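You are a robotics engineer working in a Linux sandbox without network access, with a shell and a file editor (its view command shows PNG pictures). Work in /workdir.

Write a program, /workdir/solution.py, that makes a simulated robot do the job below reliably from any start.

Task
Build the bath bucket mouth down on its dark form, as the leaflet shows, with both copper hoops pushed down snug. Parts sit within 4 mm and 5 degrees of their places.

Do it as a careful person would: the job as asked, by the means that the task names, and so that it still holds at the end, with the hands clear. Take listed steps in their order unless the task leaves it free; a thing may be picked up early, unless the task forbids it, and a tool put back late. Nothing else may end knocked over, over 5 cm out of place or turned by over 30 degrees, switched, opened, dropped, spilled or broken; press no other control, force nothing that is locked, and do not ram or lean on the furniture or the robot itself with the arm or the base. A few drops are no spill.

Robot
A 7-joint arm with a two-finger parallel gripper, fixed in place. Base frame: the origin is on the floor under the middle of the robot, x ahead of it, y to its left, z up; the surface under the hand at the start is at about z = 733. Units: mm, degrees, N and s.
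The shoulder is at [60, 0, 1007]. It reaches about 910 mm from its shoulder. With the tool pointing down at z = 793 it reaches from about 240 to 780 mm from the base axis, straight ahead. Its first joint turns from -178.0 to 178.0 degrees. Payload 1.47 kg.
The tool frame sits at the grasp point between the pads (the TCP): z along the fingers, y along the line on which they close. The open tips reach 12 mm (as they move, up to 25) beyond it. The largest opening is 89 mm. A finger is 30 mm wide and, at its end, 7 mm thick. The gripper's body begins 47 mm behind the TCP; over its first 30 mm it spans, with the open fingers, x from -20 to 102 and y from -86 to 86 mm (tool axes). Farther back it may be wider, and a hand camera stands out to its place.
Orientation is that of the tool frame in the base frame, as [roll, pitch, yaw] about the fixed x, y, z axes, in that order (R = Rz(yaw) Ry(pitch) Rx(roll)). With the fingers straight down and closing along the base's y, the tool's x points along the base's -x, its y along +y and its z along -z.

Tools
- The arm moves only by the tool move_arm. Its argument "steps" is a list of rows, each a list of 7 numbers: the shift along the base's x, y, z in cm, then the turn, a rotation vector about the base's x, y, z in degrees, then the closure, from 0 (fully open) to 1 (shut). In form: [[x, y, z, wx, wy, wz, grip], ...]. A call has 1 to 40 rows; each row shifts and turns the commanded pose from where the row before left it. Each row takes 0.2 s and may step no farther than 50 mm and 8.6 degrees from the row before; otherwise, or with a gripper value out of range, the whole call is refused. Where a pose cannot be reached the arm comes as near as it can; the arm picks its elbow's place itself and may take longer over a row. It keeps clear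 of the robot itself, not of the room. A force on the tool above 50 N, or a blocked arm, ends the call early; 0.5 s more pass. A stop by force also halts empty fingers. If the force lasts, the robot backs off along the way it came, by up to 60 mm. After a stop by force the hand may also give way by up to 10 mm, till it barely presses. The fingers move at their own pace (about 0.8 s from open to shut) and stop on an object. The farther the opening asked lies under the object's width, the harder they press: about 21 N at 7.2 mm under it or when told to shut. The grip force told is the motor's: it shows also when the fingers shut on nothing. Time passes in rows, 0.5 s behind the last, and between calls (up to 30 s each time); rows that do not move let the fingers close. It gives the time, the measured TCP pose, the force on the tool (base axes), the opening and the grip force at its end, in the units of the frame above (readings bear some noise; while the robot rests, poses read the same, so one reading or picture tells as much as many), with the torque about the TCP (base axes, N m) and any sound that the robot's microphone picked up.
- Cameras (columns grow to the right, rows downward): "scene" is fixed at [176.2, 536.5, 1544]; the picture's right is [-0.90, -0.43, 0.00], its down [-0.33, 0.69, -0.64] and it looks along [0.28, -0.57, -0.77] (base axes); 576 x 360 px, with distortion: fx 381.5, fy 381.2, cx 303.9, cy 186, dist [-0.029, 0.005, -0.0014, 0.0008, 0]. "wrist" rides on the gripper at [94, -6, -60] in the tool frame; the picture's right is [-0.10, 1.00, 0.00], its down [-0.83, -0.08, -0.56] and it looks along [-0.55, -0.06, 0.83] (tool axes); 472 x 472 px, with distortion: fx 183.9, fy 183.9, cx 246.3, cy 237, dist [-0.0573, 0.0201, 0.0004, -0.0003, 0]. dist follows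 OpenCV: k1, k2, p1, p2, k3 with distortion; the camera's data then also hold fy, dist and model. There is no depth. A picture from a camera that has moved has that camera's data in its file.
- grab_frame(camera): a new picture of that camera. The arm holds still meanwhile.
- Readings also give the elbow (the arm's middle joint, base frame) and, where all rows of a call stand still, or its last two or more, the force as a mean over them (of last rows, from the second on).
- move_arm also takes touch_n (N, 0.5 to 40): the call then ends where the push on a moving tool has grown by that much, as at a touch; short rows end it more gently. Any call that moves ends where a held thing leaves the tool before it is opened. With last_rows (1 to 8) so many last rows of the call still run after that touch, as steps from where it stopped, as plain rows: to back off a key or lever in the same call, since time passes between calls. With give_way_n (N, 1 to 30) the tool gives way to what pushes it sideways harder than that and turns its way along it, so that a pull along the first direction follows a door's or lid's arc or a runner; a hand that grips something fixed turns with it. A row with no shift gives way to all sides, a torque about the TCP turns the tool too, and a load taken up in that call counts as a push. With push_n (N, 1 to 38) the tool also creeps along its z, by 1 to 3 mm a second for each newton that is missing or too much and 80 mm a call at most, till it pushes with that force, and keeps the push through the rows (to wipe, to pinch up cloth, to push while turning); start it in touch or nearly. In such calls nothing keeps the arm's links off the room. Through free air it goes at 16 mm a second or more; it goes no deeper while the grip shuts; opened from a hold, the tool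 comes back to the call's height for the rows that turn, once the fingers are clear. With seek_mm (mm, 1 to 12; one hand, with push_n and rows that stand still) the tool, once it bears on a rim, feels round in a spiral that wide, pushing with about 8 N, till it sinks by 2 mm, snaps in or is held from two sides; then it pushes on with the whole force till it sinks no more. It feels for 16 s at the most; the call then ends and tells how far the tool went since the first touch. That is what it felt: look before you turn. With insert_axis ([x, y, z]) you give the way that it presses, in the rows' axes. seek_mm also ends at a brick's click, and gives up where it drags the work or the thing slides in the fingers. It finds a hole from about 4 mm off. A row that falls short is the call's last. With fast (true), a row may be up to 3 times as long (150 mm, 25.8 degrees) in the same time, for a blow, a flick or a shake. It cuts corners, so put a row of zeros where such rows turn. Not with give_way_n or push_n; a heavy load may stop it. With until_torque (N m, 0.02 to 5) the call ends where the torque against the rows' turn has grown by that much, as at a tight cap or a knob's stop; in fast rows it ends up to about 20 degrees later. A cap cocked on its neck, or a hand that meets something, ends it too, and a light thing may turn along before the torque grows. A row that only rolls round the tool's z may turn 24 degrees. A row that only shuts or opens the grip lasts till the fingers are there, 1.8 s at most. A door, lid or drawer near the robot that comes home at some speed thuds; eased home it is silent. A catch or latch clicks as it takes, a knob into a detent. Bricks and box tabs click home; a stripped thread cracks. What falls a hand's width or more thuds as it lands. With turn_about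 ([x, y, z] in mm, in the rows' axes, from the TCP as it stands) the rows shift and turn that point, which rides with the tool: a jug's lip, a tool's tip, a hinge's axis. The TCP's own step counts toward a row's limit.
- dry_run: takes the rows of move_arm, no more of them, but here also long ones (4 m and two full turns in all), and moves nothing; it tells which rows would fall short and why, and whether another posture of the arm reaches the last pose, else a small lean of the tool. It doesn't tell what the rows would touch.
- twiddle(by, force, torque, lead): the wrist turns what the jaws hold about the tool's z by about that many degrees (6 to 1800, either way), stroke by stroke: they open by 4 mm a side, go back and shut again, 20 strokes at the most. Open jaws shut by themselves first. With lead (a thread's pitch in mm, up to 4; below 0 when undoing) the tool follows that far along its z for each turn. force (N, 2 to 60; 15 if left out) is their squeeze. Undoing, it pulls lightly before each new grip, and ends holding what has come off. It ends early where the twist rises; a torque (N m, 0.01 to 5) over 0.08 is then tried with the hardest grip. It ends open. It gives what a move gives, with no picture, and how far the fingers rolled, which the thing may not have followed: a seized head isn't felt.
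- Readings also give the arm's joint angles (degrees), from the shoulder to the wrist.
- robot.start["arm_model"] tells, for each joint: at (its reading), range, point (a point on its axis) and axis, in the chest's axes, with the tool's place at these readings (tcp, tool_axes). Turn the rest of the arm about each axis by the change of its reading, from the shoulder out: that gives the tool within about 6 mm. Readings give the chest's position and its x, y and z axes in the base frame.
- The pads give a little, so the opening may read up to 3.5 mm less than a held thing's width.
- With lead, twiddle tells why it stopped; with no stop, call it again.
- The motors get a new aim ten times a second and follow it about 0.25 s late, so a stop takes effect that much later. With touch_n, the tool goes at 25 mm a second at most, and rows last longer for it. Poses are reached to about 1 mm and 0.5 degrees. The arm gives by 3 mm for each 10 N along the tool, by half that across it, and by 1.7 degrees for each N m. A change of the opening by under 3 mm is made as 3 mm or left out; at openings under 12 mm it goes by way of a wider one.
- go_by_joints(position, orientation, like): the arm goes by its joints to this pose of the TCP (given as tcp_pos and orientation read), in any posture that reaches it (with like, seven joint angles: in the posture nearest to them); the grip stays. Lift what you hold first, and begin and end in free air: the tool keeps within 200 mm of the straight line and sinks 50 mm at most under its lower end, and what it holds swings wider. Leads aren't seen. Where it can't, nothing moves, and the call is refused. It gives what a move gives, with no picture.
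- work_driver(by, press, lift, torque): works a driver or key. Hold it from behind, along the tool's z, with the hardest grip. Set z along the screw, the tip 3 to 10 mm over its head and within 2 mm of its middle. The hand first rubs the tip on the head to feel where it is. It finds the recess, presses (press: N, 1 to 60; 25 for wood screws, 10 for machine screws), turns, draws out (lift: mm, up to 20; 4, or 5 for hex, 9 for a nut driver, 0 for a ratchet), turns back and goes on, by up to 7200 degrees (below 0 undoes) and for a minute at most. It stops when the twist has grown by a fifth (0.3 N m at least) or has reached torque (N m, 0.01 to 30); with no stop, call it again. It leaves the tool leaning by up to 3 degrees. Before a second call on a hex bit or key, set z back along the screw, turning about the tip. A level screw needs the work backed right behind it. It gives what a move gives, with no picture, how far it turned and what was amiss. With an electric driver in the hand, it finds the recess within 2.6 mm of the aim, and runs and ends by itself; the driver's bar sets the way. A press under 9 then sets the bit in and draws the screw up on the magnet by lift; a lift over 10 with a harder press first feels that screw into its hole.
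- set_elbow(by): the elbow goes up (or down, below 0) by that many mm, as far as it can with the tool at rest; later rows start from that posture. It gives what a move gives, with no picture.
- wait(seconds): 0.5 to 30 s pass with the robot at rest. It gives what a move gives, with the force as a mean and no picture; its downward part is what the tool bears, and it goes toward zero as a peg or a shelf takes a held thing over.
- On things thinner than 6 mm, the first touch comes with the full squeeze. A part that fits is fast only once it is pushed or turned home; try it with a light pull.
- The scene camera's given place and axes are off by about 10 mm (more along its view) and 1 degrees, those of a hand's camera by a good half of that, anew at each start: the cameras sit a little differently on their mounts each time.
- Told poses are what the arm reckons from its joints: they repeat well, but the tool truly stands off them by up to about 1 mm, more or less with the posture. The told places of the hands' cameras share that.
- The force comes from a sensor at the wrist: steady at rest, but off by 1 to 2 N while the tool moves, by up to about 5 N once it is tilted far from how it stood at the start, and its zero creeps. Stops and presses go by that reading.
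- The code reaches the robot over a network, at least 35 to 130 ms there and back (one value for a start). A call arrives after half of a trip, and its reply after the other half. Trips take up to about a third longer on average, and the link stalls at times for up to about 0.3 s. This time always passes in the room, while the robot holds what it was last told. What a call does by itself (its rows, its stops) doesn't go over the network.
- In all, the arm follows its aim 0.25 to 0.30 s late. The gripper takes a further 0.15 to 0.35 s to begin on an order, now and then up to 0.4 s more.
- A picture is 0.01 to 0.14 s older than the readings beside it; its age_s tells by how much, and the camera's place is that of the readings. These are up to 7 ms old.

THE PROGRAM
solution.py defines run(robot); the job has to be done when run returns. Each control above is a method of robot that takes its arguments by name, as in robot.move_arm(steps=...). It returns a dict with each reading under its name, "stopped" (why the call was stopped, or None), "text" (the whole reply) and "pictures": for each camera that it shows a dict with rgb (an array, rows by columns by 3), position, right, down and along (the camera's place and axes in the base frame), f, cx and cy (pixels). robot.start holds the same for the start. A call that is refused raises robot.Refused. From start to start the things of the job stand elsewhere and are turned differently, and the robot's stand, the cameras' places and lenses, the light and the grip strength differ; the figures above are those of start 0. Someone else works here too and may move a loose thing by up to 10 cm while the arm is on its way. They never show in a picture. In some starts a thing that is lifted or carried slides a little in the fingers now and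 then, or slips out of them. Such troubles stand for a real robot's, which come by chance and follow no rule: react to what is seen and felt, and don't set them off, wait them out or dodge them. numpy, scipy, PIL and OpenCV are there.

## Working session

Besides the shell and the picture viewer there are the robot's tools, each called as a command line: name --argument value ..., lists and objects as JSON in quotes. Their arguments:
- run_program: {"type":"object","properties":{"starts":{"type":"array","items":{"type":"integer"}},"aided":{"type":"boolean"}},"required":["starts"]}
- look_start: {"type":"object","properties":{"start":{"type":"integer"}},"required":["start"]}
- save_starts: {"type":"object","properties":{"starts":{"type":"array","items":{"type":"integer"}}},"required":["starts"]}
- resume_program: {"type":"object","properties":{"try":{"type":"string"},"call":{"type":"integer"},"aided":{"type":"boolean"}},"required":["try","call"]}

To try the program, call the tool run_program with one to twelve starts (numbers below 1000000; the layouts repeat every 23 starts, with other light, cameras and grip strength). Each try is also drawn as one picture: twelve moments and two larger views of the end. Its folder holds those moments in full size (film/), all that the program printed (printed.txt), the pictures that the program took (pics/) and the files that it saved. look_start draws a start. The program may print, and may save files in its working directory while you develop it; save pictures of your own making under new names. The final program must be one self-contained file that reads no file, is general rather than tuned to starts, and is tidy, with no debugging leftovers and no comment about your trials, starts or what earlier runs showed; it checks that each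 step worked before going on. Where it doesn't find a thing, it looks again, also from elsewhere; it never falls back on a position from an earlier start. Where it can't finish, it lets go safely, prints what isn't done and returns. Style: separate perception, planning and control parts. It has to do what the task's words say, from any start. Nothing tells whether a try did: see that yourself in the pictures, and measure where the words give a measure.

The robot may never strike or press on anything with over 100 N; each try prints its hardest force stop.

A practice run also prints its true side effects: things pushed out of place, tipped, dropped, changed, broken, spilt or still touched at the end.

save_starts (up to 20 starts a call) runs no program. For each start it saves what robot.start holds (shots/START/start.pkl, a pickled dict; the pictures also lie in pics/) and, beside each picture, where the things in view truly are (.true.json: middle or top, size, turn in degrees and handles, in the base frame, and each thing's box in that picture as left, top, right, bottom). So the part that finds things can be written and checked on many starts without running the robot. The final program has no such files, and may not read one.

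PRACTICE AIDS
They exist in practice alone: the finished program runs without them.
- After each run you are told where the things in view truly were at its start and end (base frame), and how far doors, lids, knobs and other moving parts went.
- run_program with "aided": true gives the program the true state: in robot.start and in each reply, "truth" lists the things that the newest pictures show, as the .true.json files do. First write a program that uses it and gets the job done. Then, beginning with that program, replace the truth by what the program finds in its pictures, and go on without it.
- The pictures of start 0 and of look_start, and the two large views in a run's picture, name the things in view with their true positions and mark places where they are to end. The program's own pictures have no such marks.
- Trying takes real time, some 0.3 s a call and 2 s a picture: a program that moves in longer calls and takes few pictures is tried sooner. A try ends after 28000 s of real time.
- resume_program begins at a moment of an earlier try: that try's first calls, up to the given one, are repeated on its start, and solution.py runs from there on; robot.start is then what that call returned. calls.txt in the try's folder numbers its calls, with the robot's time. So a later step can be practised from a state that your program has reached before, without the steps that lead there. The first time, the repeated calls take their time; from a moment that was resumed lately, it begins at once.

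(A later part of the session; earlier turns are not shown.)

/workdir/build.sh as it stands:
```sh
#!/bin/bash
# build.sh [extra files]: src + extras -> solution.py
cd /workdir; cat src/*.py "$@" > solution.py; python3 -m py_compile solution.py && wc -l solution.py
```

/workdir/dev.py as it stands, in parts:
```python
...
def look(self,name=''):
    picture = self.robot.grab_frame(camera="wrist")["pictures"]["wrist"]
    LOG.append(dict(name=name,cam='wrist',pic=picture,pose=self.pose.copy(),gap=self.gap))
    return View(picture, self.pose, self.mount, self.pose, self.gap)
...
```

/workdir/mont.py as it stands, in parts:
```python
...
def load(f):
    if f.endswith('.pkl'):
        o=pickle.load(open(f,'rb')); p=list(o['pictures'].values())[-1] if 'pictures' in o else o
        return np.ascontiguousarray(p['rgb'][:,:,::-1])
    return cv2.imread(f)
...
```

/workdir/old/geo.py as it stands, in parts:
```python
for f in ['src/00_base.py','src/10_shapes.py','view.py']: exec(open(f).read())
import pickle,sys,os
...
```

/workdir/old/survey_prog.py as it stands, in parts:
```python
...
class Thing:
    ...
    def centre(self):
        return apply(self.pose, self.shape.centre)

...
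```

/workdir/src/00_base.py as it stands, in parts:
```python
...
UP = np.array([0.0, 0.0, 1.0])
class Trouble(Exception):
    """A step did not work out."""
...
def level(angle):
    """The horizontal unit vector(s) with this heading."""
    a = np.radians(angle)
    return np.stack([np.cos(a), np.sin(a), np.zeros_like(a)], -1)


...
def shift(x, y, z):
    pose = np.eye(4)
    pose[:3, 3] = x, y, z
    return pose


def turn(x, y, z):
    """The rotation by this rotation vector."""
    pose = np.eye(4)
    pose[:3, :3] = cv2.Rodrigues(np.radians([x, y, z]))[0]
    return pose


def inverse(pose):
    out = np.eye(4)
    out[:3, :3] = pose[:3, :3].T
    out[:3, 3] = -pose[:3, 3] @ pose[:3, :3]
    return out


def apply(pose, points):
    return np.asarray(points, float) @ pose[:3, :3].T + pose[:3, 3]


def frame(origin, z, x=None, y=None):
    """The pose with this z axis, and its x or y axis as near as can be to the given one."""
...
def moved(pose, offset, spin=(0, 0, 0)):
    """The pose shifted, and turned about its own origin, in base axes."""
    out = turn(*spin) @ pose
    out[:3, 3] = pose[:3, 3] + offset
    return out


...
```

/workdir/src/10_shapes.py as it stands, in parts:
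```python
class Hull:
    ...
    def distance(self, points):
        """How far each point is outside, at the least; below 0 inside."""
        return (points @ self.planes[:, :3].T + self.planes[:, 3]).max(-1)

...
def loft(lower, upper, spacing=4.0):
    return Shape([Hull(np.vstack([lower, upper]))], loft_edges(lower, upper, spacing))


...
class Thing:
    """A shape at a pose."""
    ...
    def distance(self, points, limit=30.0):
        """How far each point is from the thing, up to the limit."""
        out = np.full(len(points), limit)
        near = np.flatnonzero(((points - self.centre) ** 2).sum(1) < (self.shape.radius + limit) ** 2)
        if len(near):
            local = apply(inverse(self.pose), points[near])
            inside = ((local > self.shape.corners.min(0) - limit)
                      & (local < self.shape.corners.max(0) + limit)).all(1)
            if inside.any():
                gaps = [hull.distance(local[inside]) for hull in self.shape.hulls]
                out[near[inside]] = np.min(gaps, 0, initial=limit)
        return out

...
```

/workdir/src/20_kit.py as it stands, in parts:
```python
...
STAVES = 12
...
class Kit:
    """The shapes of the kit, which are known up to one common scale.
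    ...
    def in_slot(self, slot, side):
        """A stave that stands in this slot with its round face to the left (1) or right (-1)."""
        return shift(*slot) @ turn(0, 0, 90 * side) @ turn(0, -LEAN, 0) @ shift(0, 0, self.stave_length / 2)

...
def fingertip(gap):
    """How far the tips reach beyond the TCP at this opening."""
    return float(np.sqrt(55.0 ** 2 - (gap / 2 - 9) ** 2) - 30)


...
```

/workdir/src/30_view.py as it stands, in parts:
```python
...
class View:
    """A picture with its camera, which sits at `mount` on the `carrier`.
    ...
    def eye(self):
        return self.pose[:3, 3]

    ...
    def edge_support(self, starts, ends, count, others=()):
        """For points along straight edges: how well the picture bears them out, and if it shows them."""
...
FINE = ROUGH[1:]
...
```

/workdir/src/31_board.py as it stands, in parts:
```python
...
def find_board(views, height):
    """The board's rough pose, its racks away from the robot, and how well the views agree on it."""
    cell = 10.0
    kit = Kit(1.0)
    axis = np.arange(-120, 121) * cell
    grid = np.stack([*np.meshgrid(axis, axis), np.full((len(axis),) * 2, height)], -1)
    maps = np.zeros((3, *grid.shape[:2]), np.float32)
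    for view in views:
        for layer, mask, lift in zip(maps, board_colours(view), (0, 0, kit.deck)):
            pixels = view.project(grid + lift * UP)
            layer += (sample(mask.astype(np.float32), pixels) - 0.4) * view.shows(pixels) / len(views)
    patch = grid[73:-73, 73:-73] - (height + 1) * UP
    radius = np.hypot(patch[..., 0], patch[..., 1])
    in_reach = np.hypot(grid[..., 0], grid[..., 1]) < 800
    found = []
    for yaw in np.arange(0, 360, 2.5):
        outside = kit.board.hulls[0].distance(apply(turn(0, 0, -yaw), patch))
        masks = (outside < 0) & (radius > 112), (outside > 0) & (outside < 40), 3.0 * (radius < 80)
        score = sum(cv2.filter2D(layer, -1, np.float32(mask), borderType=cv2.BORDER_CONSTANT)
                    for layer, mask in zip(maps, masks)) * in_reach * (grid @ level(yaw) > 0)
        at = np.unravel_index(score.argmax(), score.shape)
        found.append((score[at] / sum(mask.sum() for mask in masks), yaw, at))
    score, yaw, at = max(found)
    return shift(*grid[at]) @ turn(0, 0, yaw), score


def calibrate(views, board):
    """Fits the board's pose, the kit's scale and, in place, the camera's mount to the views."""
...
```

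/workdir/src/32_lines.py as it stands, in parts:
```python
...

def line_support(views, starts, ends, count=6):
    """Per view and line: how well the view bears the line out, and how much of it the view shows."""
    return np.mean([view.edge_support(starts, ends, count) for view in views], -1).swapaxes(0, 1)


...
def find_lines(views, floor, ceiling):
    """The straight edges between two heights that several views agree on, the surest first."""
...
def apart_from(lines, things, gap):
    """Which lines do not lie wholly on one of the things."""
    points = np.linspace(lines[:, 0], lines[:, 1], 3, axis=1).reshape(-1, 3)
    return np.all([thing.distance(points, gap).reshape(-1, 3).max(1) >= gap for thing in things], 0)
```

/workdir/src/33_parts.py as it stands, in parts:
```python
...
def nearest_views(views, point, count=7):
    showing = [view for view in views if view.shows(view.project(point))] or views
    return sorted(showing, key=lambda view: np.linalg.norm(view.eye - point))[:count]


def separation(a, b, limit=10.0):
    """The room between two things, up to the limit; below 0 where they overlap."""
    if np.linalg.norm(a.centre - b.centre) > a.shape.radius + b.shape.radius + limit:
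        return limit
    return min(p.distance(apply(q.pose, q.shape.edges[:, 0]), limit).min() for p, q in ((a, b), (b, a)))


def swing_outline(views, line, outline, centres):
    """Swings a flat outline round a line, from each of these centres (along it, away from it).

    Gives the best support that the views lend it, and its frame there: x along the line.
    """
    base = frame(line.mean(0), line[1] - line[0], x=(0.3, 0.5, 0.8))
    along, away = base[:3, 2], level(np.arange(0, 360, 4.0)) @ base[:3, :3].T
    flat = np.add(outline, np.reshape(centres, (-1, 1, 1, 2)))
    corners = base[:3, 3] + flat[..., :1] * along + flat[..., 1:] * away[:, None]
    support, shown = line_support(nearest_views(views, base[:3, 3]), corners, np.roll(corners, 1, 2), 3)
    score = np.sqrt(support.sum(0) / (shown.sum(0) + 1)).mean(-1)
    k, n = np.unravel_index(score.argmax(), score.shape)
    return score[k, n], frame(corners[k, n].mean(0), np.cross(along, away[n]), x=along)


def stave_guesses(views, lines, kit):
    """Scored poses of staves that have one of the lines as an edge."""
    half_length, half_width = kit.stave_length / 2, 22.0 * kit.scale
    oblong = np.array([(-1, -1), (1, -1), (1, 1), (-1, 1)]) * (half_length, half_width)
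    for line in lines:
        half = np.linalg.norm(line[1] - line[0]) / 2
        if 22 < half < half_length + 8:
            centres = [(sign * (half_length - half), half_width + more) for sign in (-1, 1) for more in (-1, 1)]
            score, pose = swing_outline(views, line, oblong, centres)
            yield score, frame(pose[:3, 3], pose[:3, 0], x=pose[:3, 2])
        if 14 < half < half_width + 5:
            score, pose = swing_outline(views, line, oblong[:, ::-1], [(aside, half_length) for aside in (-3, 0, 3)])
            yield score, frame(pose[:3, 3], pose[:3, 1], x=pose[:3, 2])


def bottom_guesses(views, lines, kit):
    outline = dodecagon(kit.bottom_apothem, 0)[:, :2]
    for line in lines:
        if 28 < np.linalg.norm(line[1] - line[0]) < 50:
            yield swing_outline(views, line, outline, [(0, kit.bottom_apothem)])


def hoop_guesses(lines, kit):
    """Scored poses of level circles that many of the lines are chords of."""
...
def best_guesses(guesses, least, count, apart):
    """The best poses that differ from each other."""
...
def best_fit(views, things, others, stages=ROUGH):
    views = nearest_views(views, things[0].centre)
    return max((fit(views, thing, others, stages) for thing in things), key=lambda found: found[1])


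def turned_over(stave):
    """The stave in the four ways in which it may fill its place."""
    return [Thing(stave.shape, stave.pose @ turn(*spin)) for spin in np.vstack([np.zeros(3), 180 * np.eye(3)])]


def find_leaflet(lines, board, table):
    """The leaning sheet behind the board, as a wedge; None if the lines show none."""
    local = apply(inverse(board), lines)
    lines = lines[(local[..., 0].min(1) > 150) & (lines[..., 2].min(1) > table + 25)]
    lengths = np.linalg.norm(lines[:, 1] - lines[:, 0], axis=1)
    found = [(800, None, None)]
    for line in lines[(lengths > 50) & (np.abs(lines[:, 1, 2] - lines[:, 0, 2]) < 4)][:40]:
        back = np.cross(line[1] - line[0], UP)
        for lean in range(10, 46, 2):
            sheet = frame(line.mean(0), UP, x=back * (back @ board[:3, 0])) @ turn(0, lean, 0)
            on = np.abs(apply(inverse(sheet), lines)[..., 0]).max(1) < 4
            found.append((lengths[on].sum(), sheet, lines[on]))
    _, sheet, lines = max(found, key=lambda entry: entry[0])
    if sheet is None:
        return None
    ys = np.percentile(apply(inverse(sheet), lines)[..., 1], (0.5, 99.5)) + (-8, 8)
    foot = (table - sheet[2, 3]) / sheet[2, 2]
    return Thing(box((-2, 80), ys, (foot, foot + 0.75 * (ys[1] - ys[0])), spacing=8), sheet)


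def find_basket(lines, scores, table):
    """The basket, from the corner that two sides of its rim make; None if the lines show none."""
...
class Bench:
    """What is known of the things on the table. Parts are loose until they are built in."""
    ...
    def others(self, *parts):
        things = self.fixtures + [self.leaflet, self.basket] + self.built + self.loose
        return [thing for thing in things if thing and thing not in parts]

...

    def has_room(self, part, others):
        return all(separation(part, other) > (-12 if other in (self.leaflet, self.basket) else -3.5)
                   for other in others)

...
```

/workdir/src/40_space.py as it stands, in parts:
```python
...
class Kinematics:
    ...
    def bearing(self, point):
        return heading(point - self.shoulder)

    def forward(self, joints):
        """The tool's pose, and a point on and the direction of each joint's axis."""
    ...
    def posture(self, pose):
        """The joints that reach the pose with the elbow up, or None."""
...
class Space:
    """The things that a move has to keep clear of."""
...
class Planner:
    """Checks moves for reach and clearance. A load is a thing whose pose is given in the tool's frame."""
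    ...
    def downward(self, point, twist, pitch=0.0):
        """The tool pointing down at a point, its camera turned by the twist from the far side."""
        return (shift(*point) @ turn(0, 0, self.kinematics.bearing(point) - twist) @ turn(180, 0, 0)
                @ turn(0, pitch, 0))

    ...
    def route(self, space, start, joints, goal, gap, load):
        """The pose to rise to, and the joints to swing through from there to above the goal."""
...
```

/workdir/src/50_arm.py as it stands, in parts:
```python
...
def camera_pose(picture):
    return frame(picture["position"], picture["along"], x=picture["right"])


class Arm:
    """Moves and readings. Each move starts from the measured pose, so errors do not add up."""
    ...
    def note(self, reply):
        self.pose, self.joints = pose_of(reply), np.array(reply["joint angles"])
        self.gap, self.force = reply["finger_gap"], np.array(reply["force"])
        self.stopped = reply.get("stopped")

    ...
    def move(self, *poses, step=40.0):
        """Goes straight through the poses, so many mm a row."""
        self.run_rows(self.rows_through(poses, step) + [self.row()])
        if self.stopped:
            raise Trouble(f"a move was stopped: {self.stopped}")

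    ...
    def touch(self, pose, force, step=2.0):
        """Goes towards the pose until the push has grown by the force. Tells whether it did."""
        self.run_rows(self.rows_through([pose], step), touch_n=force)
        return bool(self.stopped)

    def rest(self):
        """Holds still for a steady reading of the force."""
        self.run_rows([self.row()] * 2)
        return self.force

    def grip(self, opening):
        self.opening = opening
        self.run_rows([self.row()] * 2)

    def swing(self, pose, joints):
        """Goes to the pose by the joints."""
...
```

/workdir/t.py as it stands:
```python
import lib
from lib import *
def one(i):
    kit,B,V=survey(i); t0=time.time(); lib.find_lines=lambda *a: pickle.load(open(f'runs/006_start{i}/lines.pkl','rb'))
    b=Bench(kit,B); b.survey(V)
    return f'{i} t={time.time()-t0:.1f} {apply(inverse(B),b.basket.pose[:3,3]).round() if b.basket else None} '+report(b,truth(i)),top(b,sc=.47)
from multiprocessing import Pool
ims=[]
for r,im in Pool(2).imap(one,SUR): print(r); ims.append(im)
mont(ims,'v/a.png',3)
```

View /workdir/v/a.png

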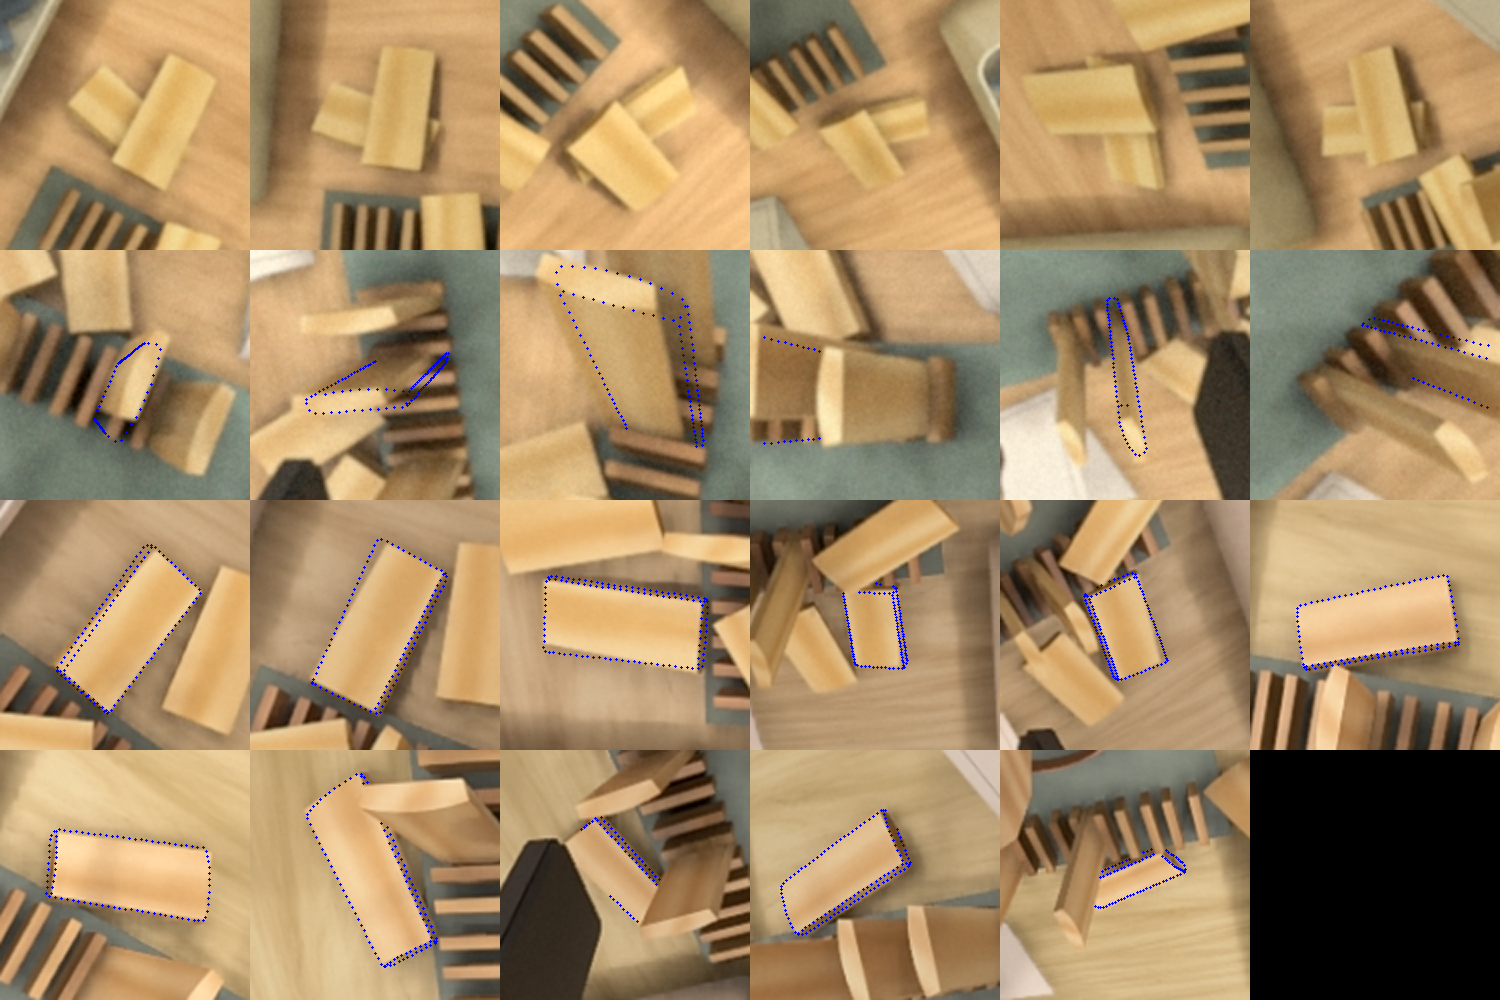

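```bash
cd /workdir && python3 - <<'E'
s=open('src/33_parts.py').read()
i=s.index("    def has_room")
s=s[:i]+'''    def may_rest(self, part):
        """Whether the part would touch something there, and be inside nothing."""
        gaps = [separation(part, other) + 8 * (other is self.basket) for other in self.others(part)]
        return -3.5 < min(gaps) < 4 and not (self.leaflet and self.leaflet.distance(part.centre[None]) < 12)

    def survey(self, views):
        """Finds all loose parts and obstacles anew."""
        kit, board, earlier, self.loose = self.kit, self.board, self.loose, []
        lines, scores = find_lines(views, self.table_height - 5, self.table_height + 185)

        def unexplained():
            return lines[apart_from(lines, self.others(), 3)][:400]

        def seen_before(*shapes):
            return [part.pose for part in earlier if part.shape in shapes]

        self.leaflet = self.leaflet or find_leaflet(lines, board, self.table_height)
        aside = apart_from(lines, self.others(), 15)
        aside &= kit.board.hulls[0].distance(apply(inverse(board), lines) * (1, 1, 0)).min(1) > 0
        self.basket = self.basket or find_basket(lines[aside], scores[aside], self.table_height)

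        poses = best_guesses(hoop_guesses(unexplained(), kit), 0.2, 5, 30) + seen_before(*kit.hoops)
        self.adopt(views, [Thing(hoop, pose) for pose in poses for hoop in kit.hoops], 0.42)
        if not self.built:
            poses = best_guesses(bottom_guesses(views, unexplained(), kit), 0.3, 6, 8) + seen_before(kit.bottom)
            poses += [board @ shift(*kit.stand) @ shift(x, y, kit.bottom_apothem) @ turn(90, 0, 0)
                      for x in (-10, 10) for y in (-20, 0, 20)]
            self.adopt(views, [Thing(kit.bottom, pose @ shift(0, 0, z)) for pose in poses for z in (-4, 4)], 0.5)
        poses = [board @ shift(x, 0, 0) @ kit.in_slot(slot, np.sign(slot[1]))
                 for slot in kit.slots for x in (-14, 0, 14)] + seen_before(kit.stave)
        covers = []
        for _ in range(2):
            poses += best_guesses(stave_guesses(views, unexplained(), kit, covers), 0.45, 30, 8)
            self.adopt(views, [Thing(kit.stave, pose) for pose in poses], 0.5)
            poses, covers = [], self.loose + self.built
            if sum(part.shape is kit.stave for part in covers) == STAVES:
                break

    def adopt(self, views, guesses, least):
        """Takes in the guesses that the views bear out, the surest first."""
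        fits = [best_fit(views, [guess], self.others()) for guess in guesses]
        is_stave = bool(guesses) and guesses[0].shape is self.kit.stave
        if is_stave:
            poses = best_guesses([(score, part.pose) for part, score in fits], 0.28, 30, 4)
            fits = [best_fit(views, turned_over(Thing(self.kit.stave, pose)), self.others()) for pose in poses]
        for part, _ in sorted(fits, key=lambda found: -found[1]):
            wanted = sum(other.shape is part.shape for other in self.others()) < (STAVES if is_stave else 1)
            if wanted and all(np.linalg.norm(part.centre - other.centre) > 8 for other in self.loose):
                part, score = best_fit(views, turned_over(part) if is_stave else [part], self.others())
                if score > least and self.may_rest(part):
                    part.score = score
                    self.loose.append(part)


'''
s=s.replace("def swing_outline(views, line, outline, centres):","def swing_outline(views, line, outline, centres, covers=()):")
s=s.replace("    support, shown = line_support(nearest_views(views, base[:3, 3]), corners, np.roll(corners, 1, 2), 3)","    covers = [thing for thing in covers if thing.distance(line, 40.0).min() < 40]\n    support, shown = line_support(nearest_views(views, base[:3, 3]), corners, np.roll(corners, 1, 2), 3, covers)")
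s=s.replace("def stave_guesses(views, lines, kit):","def stave_guesses(views, lines, kit, covers):")
i=s.index("    for line in lines:\n        half ="); j=s.index("def bottom_guesses")
s=s[:i]+'''    for line in lines:
        half, ways = np.linalg.norm(line[1] - line[0]) / 2, []
        if 14 < half < half_length + 8:
            ways.append((0, oblong, [(sign * (half_length - half), half_width + more)
                                     for sign in (-1, 1) for more in (-1, 1)]))
        if 14 < half < half_width + 5:
            ways.append((1, oblong[:, ::-1], [(aside, half_length) for aside in (-3, 0, 3)]))
        for long_axis, outline, centres in ways:
            score, pose = swing_outline(views, line, outline, centres, covers)
            yield score, frame(pose[:3, 3] - 3 * abs(pose[2, 2]) * UP, pose[:3, long_axis], x=pose[:3, 2])


'''+s[j:]
open('src/33_parts.py','w').write(s)
s=open('src/32_lines.py').read()
s=s.replace("def line_support(views, starts, ends, count=6):","def line_support(views, starts, ends, count, covers=()):").replace("view.edge_support(starts, ends, count)","view.edge_support(starts, ends, count, covers)")
open('src/32_lines.py','w').write(s)
s=open('src/10_shapes.py').read().replace("out = np.full(len(points), limit)","out = np.full(len(points), float(limit))")
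open('src/10_shapes.py','w').write(s)
E
python3 t.py
```

```text
0 t=15.3 [120. 436.  80.] 12/12 small:0.58:1.0 large:0.52:1.1 bottom:0.78:1.1 !0.63:1.4:2/2 !0.62:1.3:2/1
1 t=14.7 [119. 440.  71.] 12/12 small:0.71:1.6 large:0.51:1.3 bottom:0.85:1.3
2 t=14.6 [119. 429.  85.] 12/12 small:0.68:2.0 large:0.63:1.4 bottom:0.82:1.2
4 t=15.2 [116. 430.  73.] 12/12 small:0.77:0.6 large:0.61:0.8 bottom:0.85:0.5
5 t=14.6 [100. 433.  79.] 12/12 small:0.75:1.0 large:0.61:1.0 bottom:0.88:1.3
6 t=15.1 [115. 440.  83.] 12/12 small:0.70:0.9 large:0.60:1.1 bottom:0.81:1.5
8 t=14.7 [ 98. 439.  81.] 12/12 small:0.71:1.2 large:0.51:1.3 bottom:0.80:0.9 !0.64:1.0:2/2 !0.61:0.6:2/2 !0.63:0.9:2/3 !0.63:1.1:100/99 !0.58:1.0:2/2 !0.65:1.2:90/90
10 t=15.8 [ 97. 434.  74.] 12/12 small:0.81:0.7 large:0.65:0.2 bottom:0.85:0.3 !0.52:2.9:2/179
12 t=15.4 [109. 426.  75.] 12/12 small:0.63:0.5 large:0.56:0.7 bottom:0.86:0.6
16 t=24.4 [106. 444.  67.] 11/12 small:0.68:1.1 large:0.60:1.9 bottom:0.85:1.4
22 t=13.8 [110. 425.  79.] 12/12 small:0.76:1.7 large:0.60:2.1 bottom:0.81:1.9
```

```bash
cd /workdir && python3 - <<'E'
s=open('src/33_parts.py').read()
s=s.replace('''def find_leaflet(''','''def fit_stave(views, stave, others):
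    """The best fit of a stave near this pose, whichever way round it lies, and its score."""
    stave, score = best_fit(views, turned_over(stave), others)
    for _ in range(3):
        nearby = [Thing(stave.shape, stave.pose @ change) for sign in (-1, 1) for change in (
            shift(3 * sign, 0, 0), shift(0, 3 * sign, 0), shift(0, 0, 4 * sign), turn(0, 0, 9 * sign),
            turn(0, 4 * sign, 0))]
        rival, better = best_fit(views, turned_over(stave)[1:] + nearby, others, FINE)
        if better < score + 0.01:
            return (rival, better) if better > score else (stave, score)
        stave, score = rival, better
    return stave, score


def find_leaflet(''')
s=s.replace('''            if wanted and all(np.linalg.norm(part.centre - other.centre) > 8 for other in self.loose):
                part, score = best_fit(views, turned_over(part) if is_stave else [part], self.others())
''','''            if wanted and all(np.linalg.norm(part.centre - other.centre) > 8 for other in self.loose):
                part, score = best_fit(views, [part], self.others())
                if is_stave and score > 0.4:
                    part, score = fit_stave(views, part, self.others())
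''')
open('src/33_parts.py','w').write(s)
E
cat > src/60_job.py <<'E'
# ======================================================================================
# Control: looking round and getting about
# ======================================================================================

SURVEY_PASSES = ((-60, 230, -130, 5), (70, 210, 0, 30), (40, 220, 120, 15))
SURVEY_SIDES = (-350, -175, 0, 190, 380)


class Worker:
    """The arm with what it knows of its bench."""

    def __init__(self, robot):
        self.arm = Arm(robot)
        self.planner = Planner(robot.start, self.arm.mount[:3, 3])
        self.kinematics = self.planner.kinematics
        self.bench = self.load = None

    def travel(self, goal):
        """Goes to a pose in free air, over everything on the bench."""
        arm = self.arm
        above, stops = self.planner.route(Space(self.bench.others()), arm.pose, arm.joints, goal, arm.gap, self.load)
        if above[2, 3] > arm.pose[2, 3] + 1:
            arm.move(above)
        for joints in stops:
            arm.swing(self.kinematics.forward(joints)[0], joints)
        arm.move(goal)

    def viewpoint(self, point, twist, pitch):
        """The downward pose at the point, drawn in as far as the reach asks for."""
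        inward = -level(self.kinematics.bearing(point))
        for way in (*range(0, 200, 20), -40, -80, -120):
            pose = self.planner.downward(point + way * inward, twist, pitch)
            if self.kinematics.posture(pose) is not None:
                return pose
        raise Trouble("a viewpoint is out of reach")

    def look_from(self, pose):
        self.travel(pose)
        return self.arm.look()

    def look_from_above(self, point):
        pose = self.viewpoint(point, 0, 15)
        self.arm.swing(pose, self.kinematics.posture(pose))
        self.arm.rest()
        return self.arm.look()

    def look_round(self):
        """Views of the whole bench from three sides."""
        views, sides = [], SURVEY_SIDES
        for x, height, twist, pitch in SURVEY_PASSES[::1 if self.arm.joints[6] < 0 else -1]:
            for y in sides:
                views.append(self.look_from(self.viewpoint(apply(self.bench.board, (x, y, height)), twist, pitch)))
            sides = sides[::-1]
        return views

    def find_bench(self):
        """Finds the board, calibrates the camera on it and finds all parts."""
        arm = self.arm
        views = [View(picture, np.eye(4), camera_pose(picture), arm.pose, arm.gap)
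                 for picture in arm.robot.start["pictures"].values()]
        height = self.kinematics.shoulder[2] - 268
        for bearings in ((), (-40, 20, 80), (140, -100)):
            views += [self.look_from_above(480 * level(bearing) + (height + 400) * UP) for bearing in bearings]
            board = find_board(views, height)
            overview = [self.look_from_above(apply(board, (-40, y, 340))) for y in (150, -150)]
            views += overview
            self.bench = Bench(Kit(1.0), find_board(views, height))
            close = overview + self.look_round()
            kit, board, score = calibrate(close, self.bench.board)
            if score > 0.38:
                self.bench = Bench(kit, board)
                self.feel_height()
                self.bench.survey(close)
                return
        raise Trouble("the work board was not found")

    def feel_height(self):
        """Touches the form's top, and corrects the heights that the camera tells."""
        arm, kit, board = self.arm, self.bench.kit, self.bench.board
        contact = self.planner.downward(apply(board, (0, 0, kit.deck + fingertip(0))), arm.joints[6] / 2)
        self.travel(moved(contact, 130 * UP))
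        arm.grip(0)
        arm.move(moved(contact, 6 * UP))
        if not arm.touch(moved(contact, -6 * UP), 3, step=0.7):
            raise Trouble("the form was not felt where it was seen")
        error = arm.pose[2, 3] - contact[2, 3] + 0.3
        arm.mount[2, 3] -= error
        self.bench = Bench(kit, moved(board, error * UP))
        arm.move(moved(contact, 130 * UP))


E
cat > e4.py <<'E'
def main(robot):
    w=Worker(robot); m0=w.arm.mount.copy(); w.find_bench(); b=w.bench
    print(round(b.kit.scale,3),b.board[:3,3],len(b.loose),min(round(t.score,2) for t in b.loose),b.leaflet is not None,b.basket is not None)
    keep(w,robot)
E
cat >> dev.py <<'E'
def keep(w,robot,name='state.pkl'):
    b=w.bench; k=b.kit; kinds={k.stave:0,k.bottom:1,k.hoops[0]:2,k.hoops[1]:3}
    st=getattr(w,'st',None) or {k:robot.start[k] for k in ('arm_model','chest position','chest axes')}
    pickle.dump(dict(s=k.scale,B=b.board,m=w.arm.mount,st=st,opening=w.arm.opening,loose=[(kinds[t.shape],t.pose) for t in b.loose],built=[(kinds[t.shape],t.pose) for t in b.built],
      obst=[t and (t.shape.corners,t.pose) for t in (b.leaflet,b.basket)]),open(name,'wb'))
def unkeep(f):
    d=pickle.load(open(f,'rb')); k=Kit(d['s']); b=Bench(k,d['B']); sh=[k.stave,k.bottom,*k.hoops]
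    b.loose=[Thing(sh[i],p) for i,p in d['loose']]; b.built=[Thing(sh[i],p) for i,p in d['built']]
    b.leaflet,b.basket=[o and Thing(loft(o[0][:4],o[0][4:],7),o[1]) for o in d['obst']]
    return d,b,Planner(d['st'],d['m'][:3,3])
def resume(robot,f,cls=None):
    d,b,pl=unkeep('/workdir/runs/'+f); w=(cls or Worker).__new__(cls or Worker); w.st=d['st']
    a=w.arm=Arm.__new__(Arm); a.robot=robot; a.note(robot.wait(seconds=0.5)); a.mount=d['m']; a.opening=d['opening']
    w.planner=pl; w.kinematics=pl.kinematics; w.bench=b; w.load=None
    return w
E
sed -i 's/    score, yaw, at = max(found)/    _, yaw, at = max(found)/; s/    return shift(\*grid\[at\]) @ turn(0, 0, yaw), score/    return shift(*grid[at]) @ turn(0, 0, yaw)/; s/its racks away from the robot, and how well the views agree on it\./its racks away from the robot./' src/31_board.py; ./build.sh dev.py e4.py
```

```text
1263 solution.py
```

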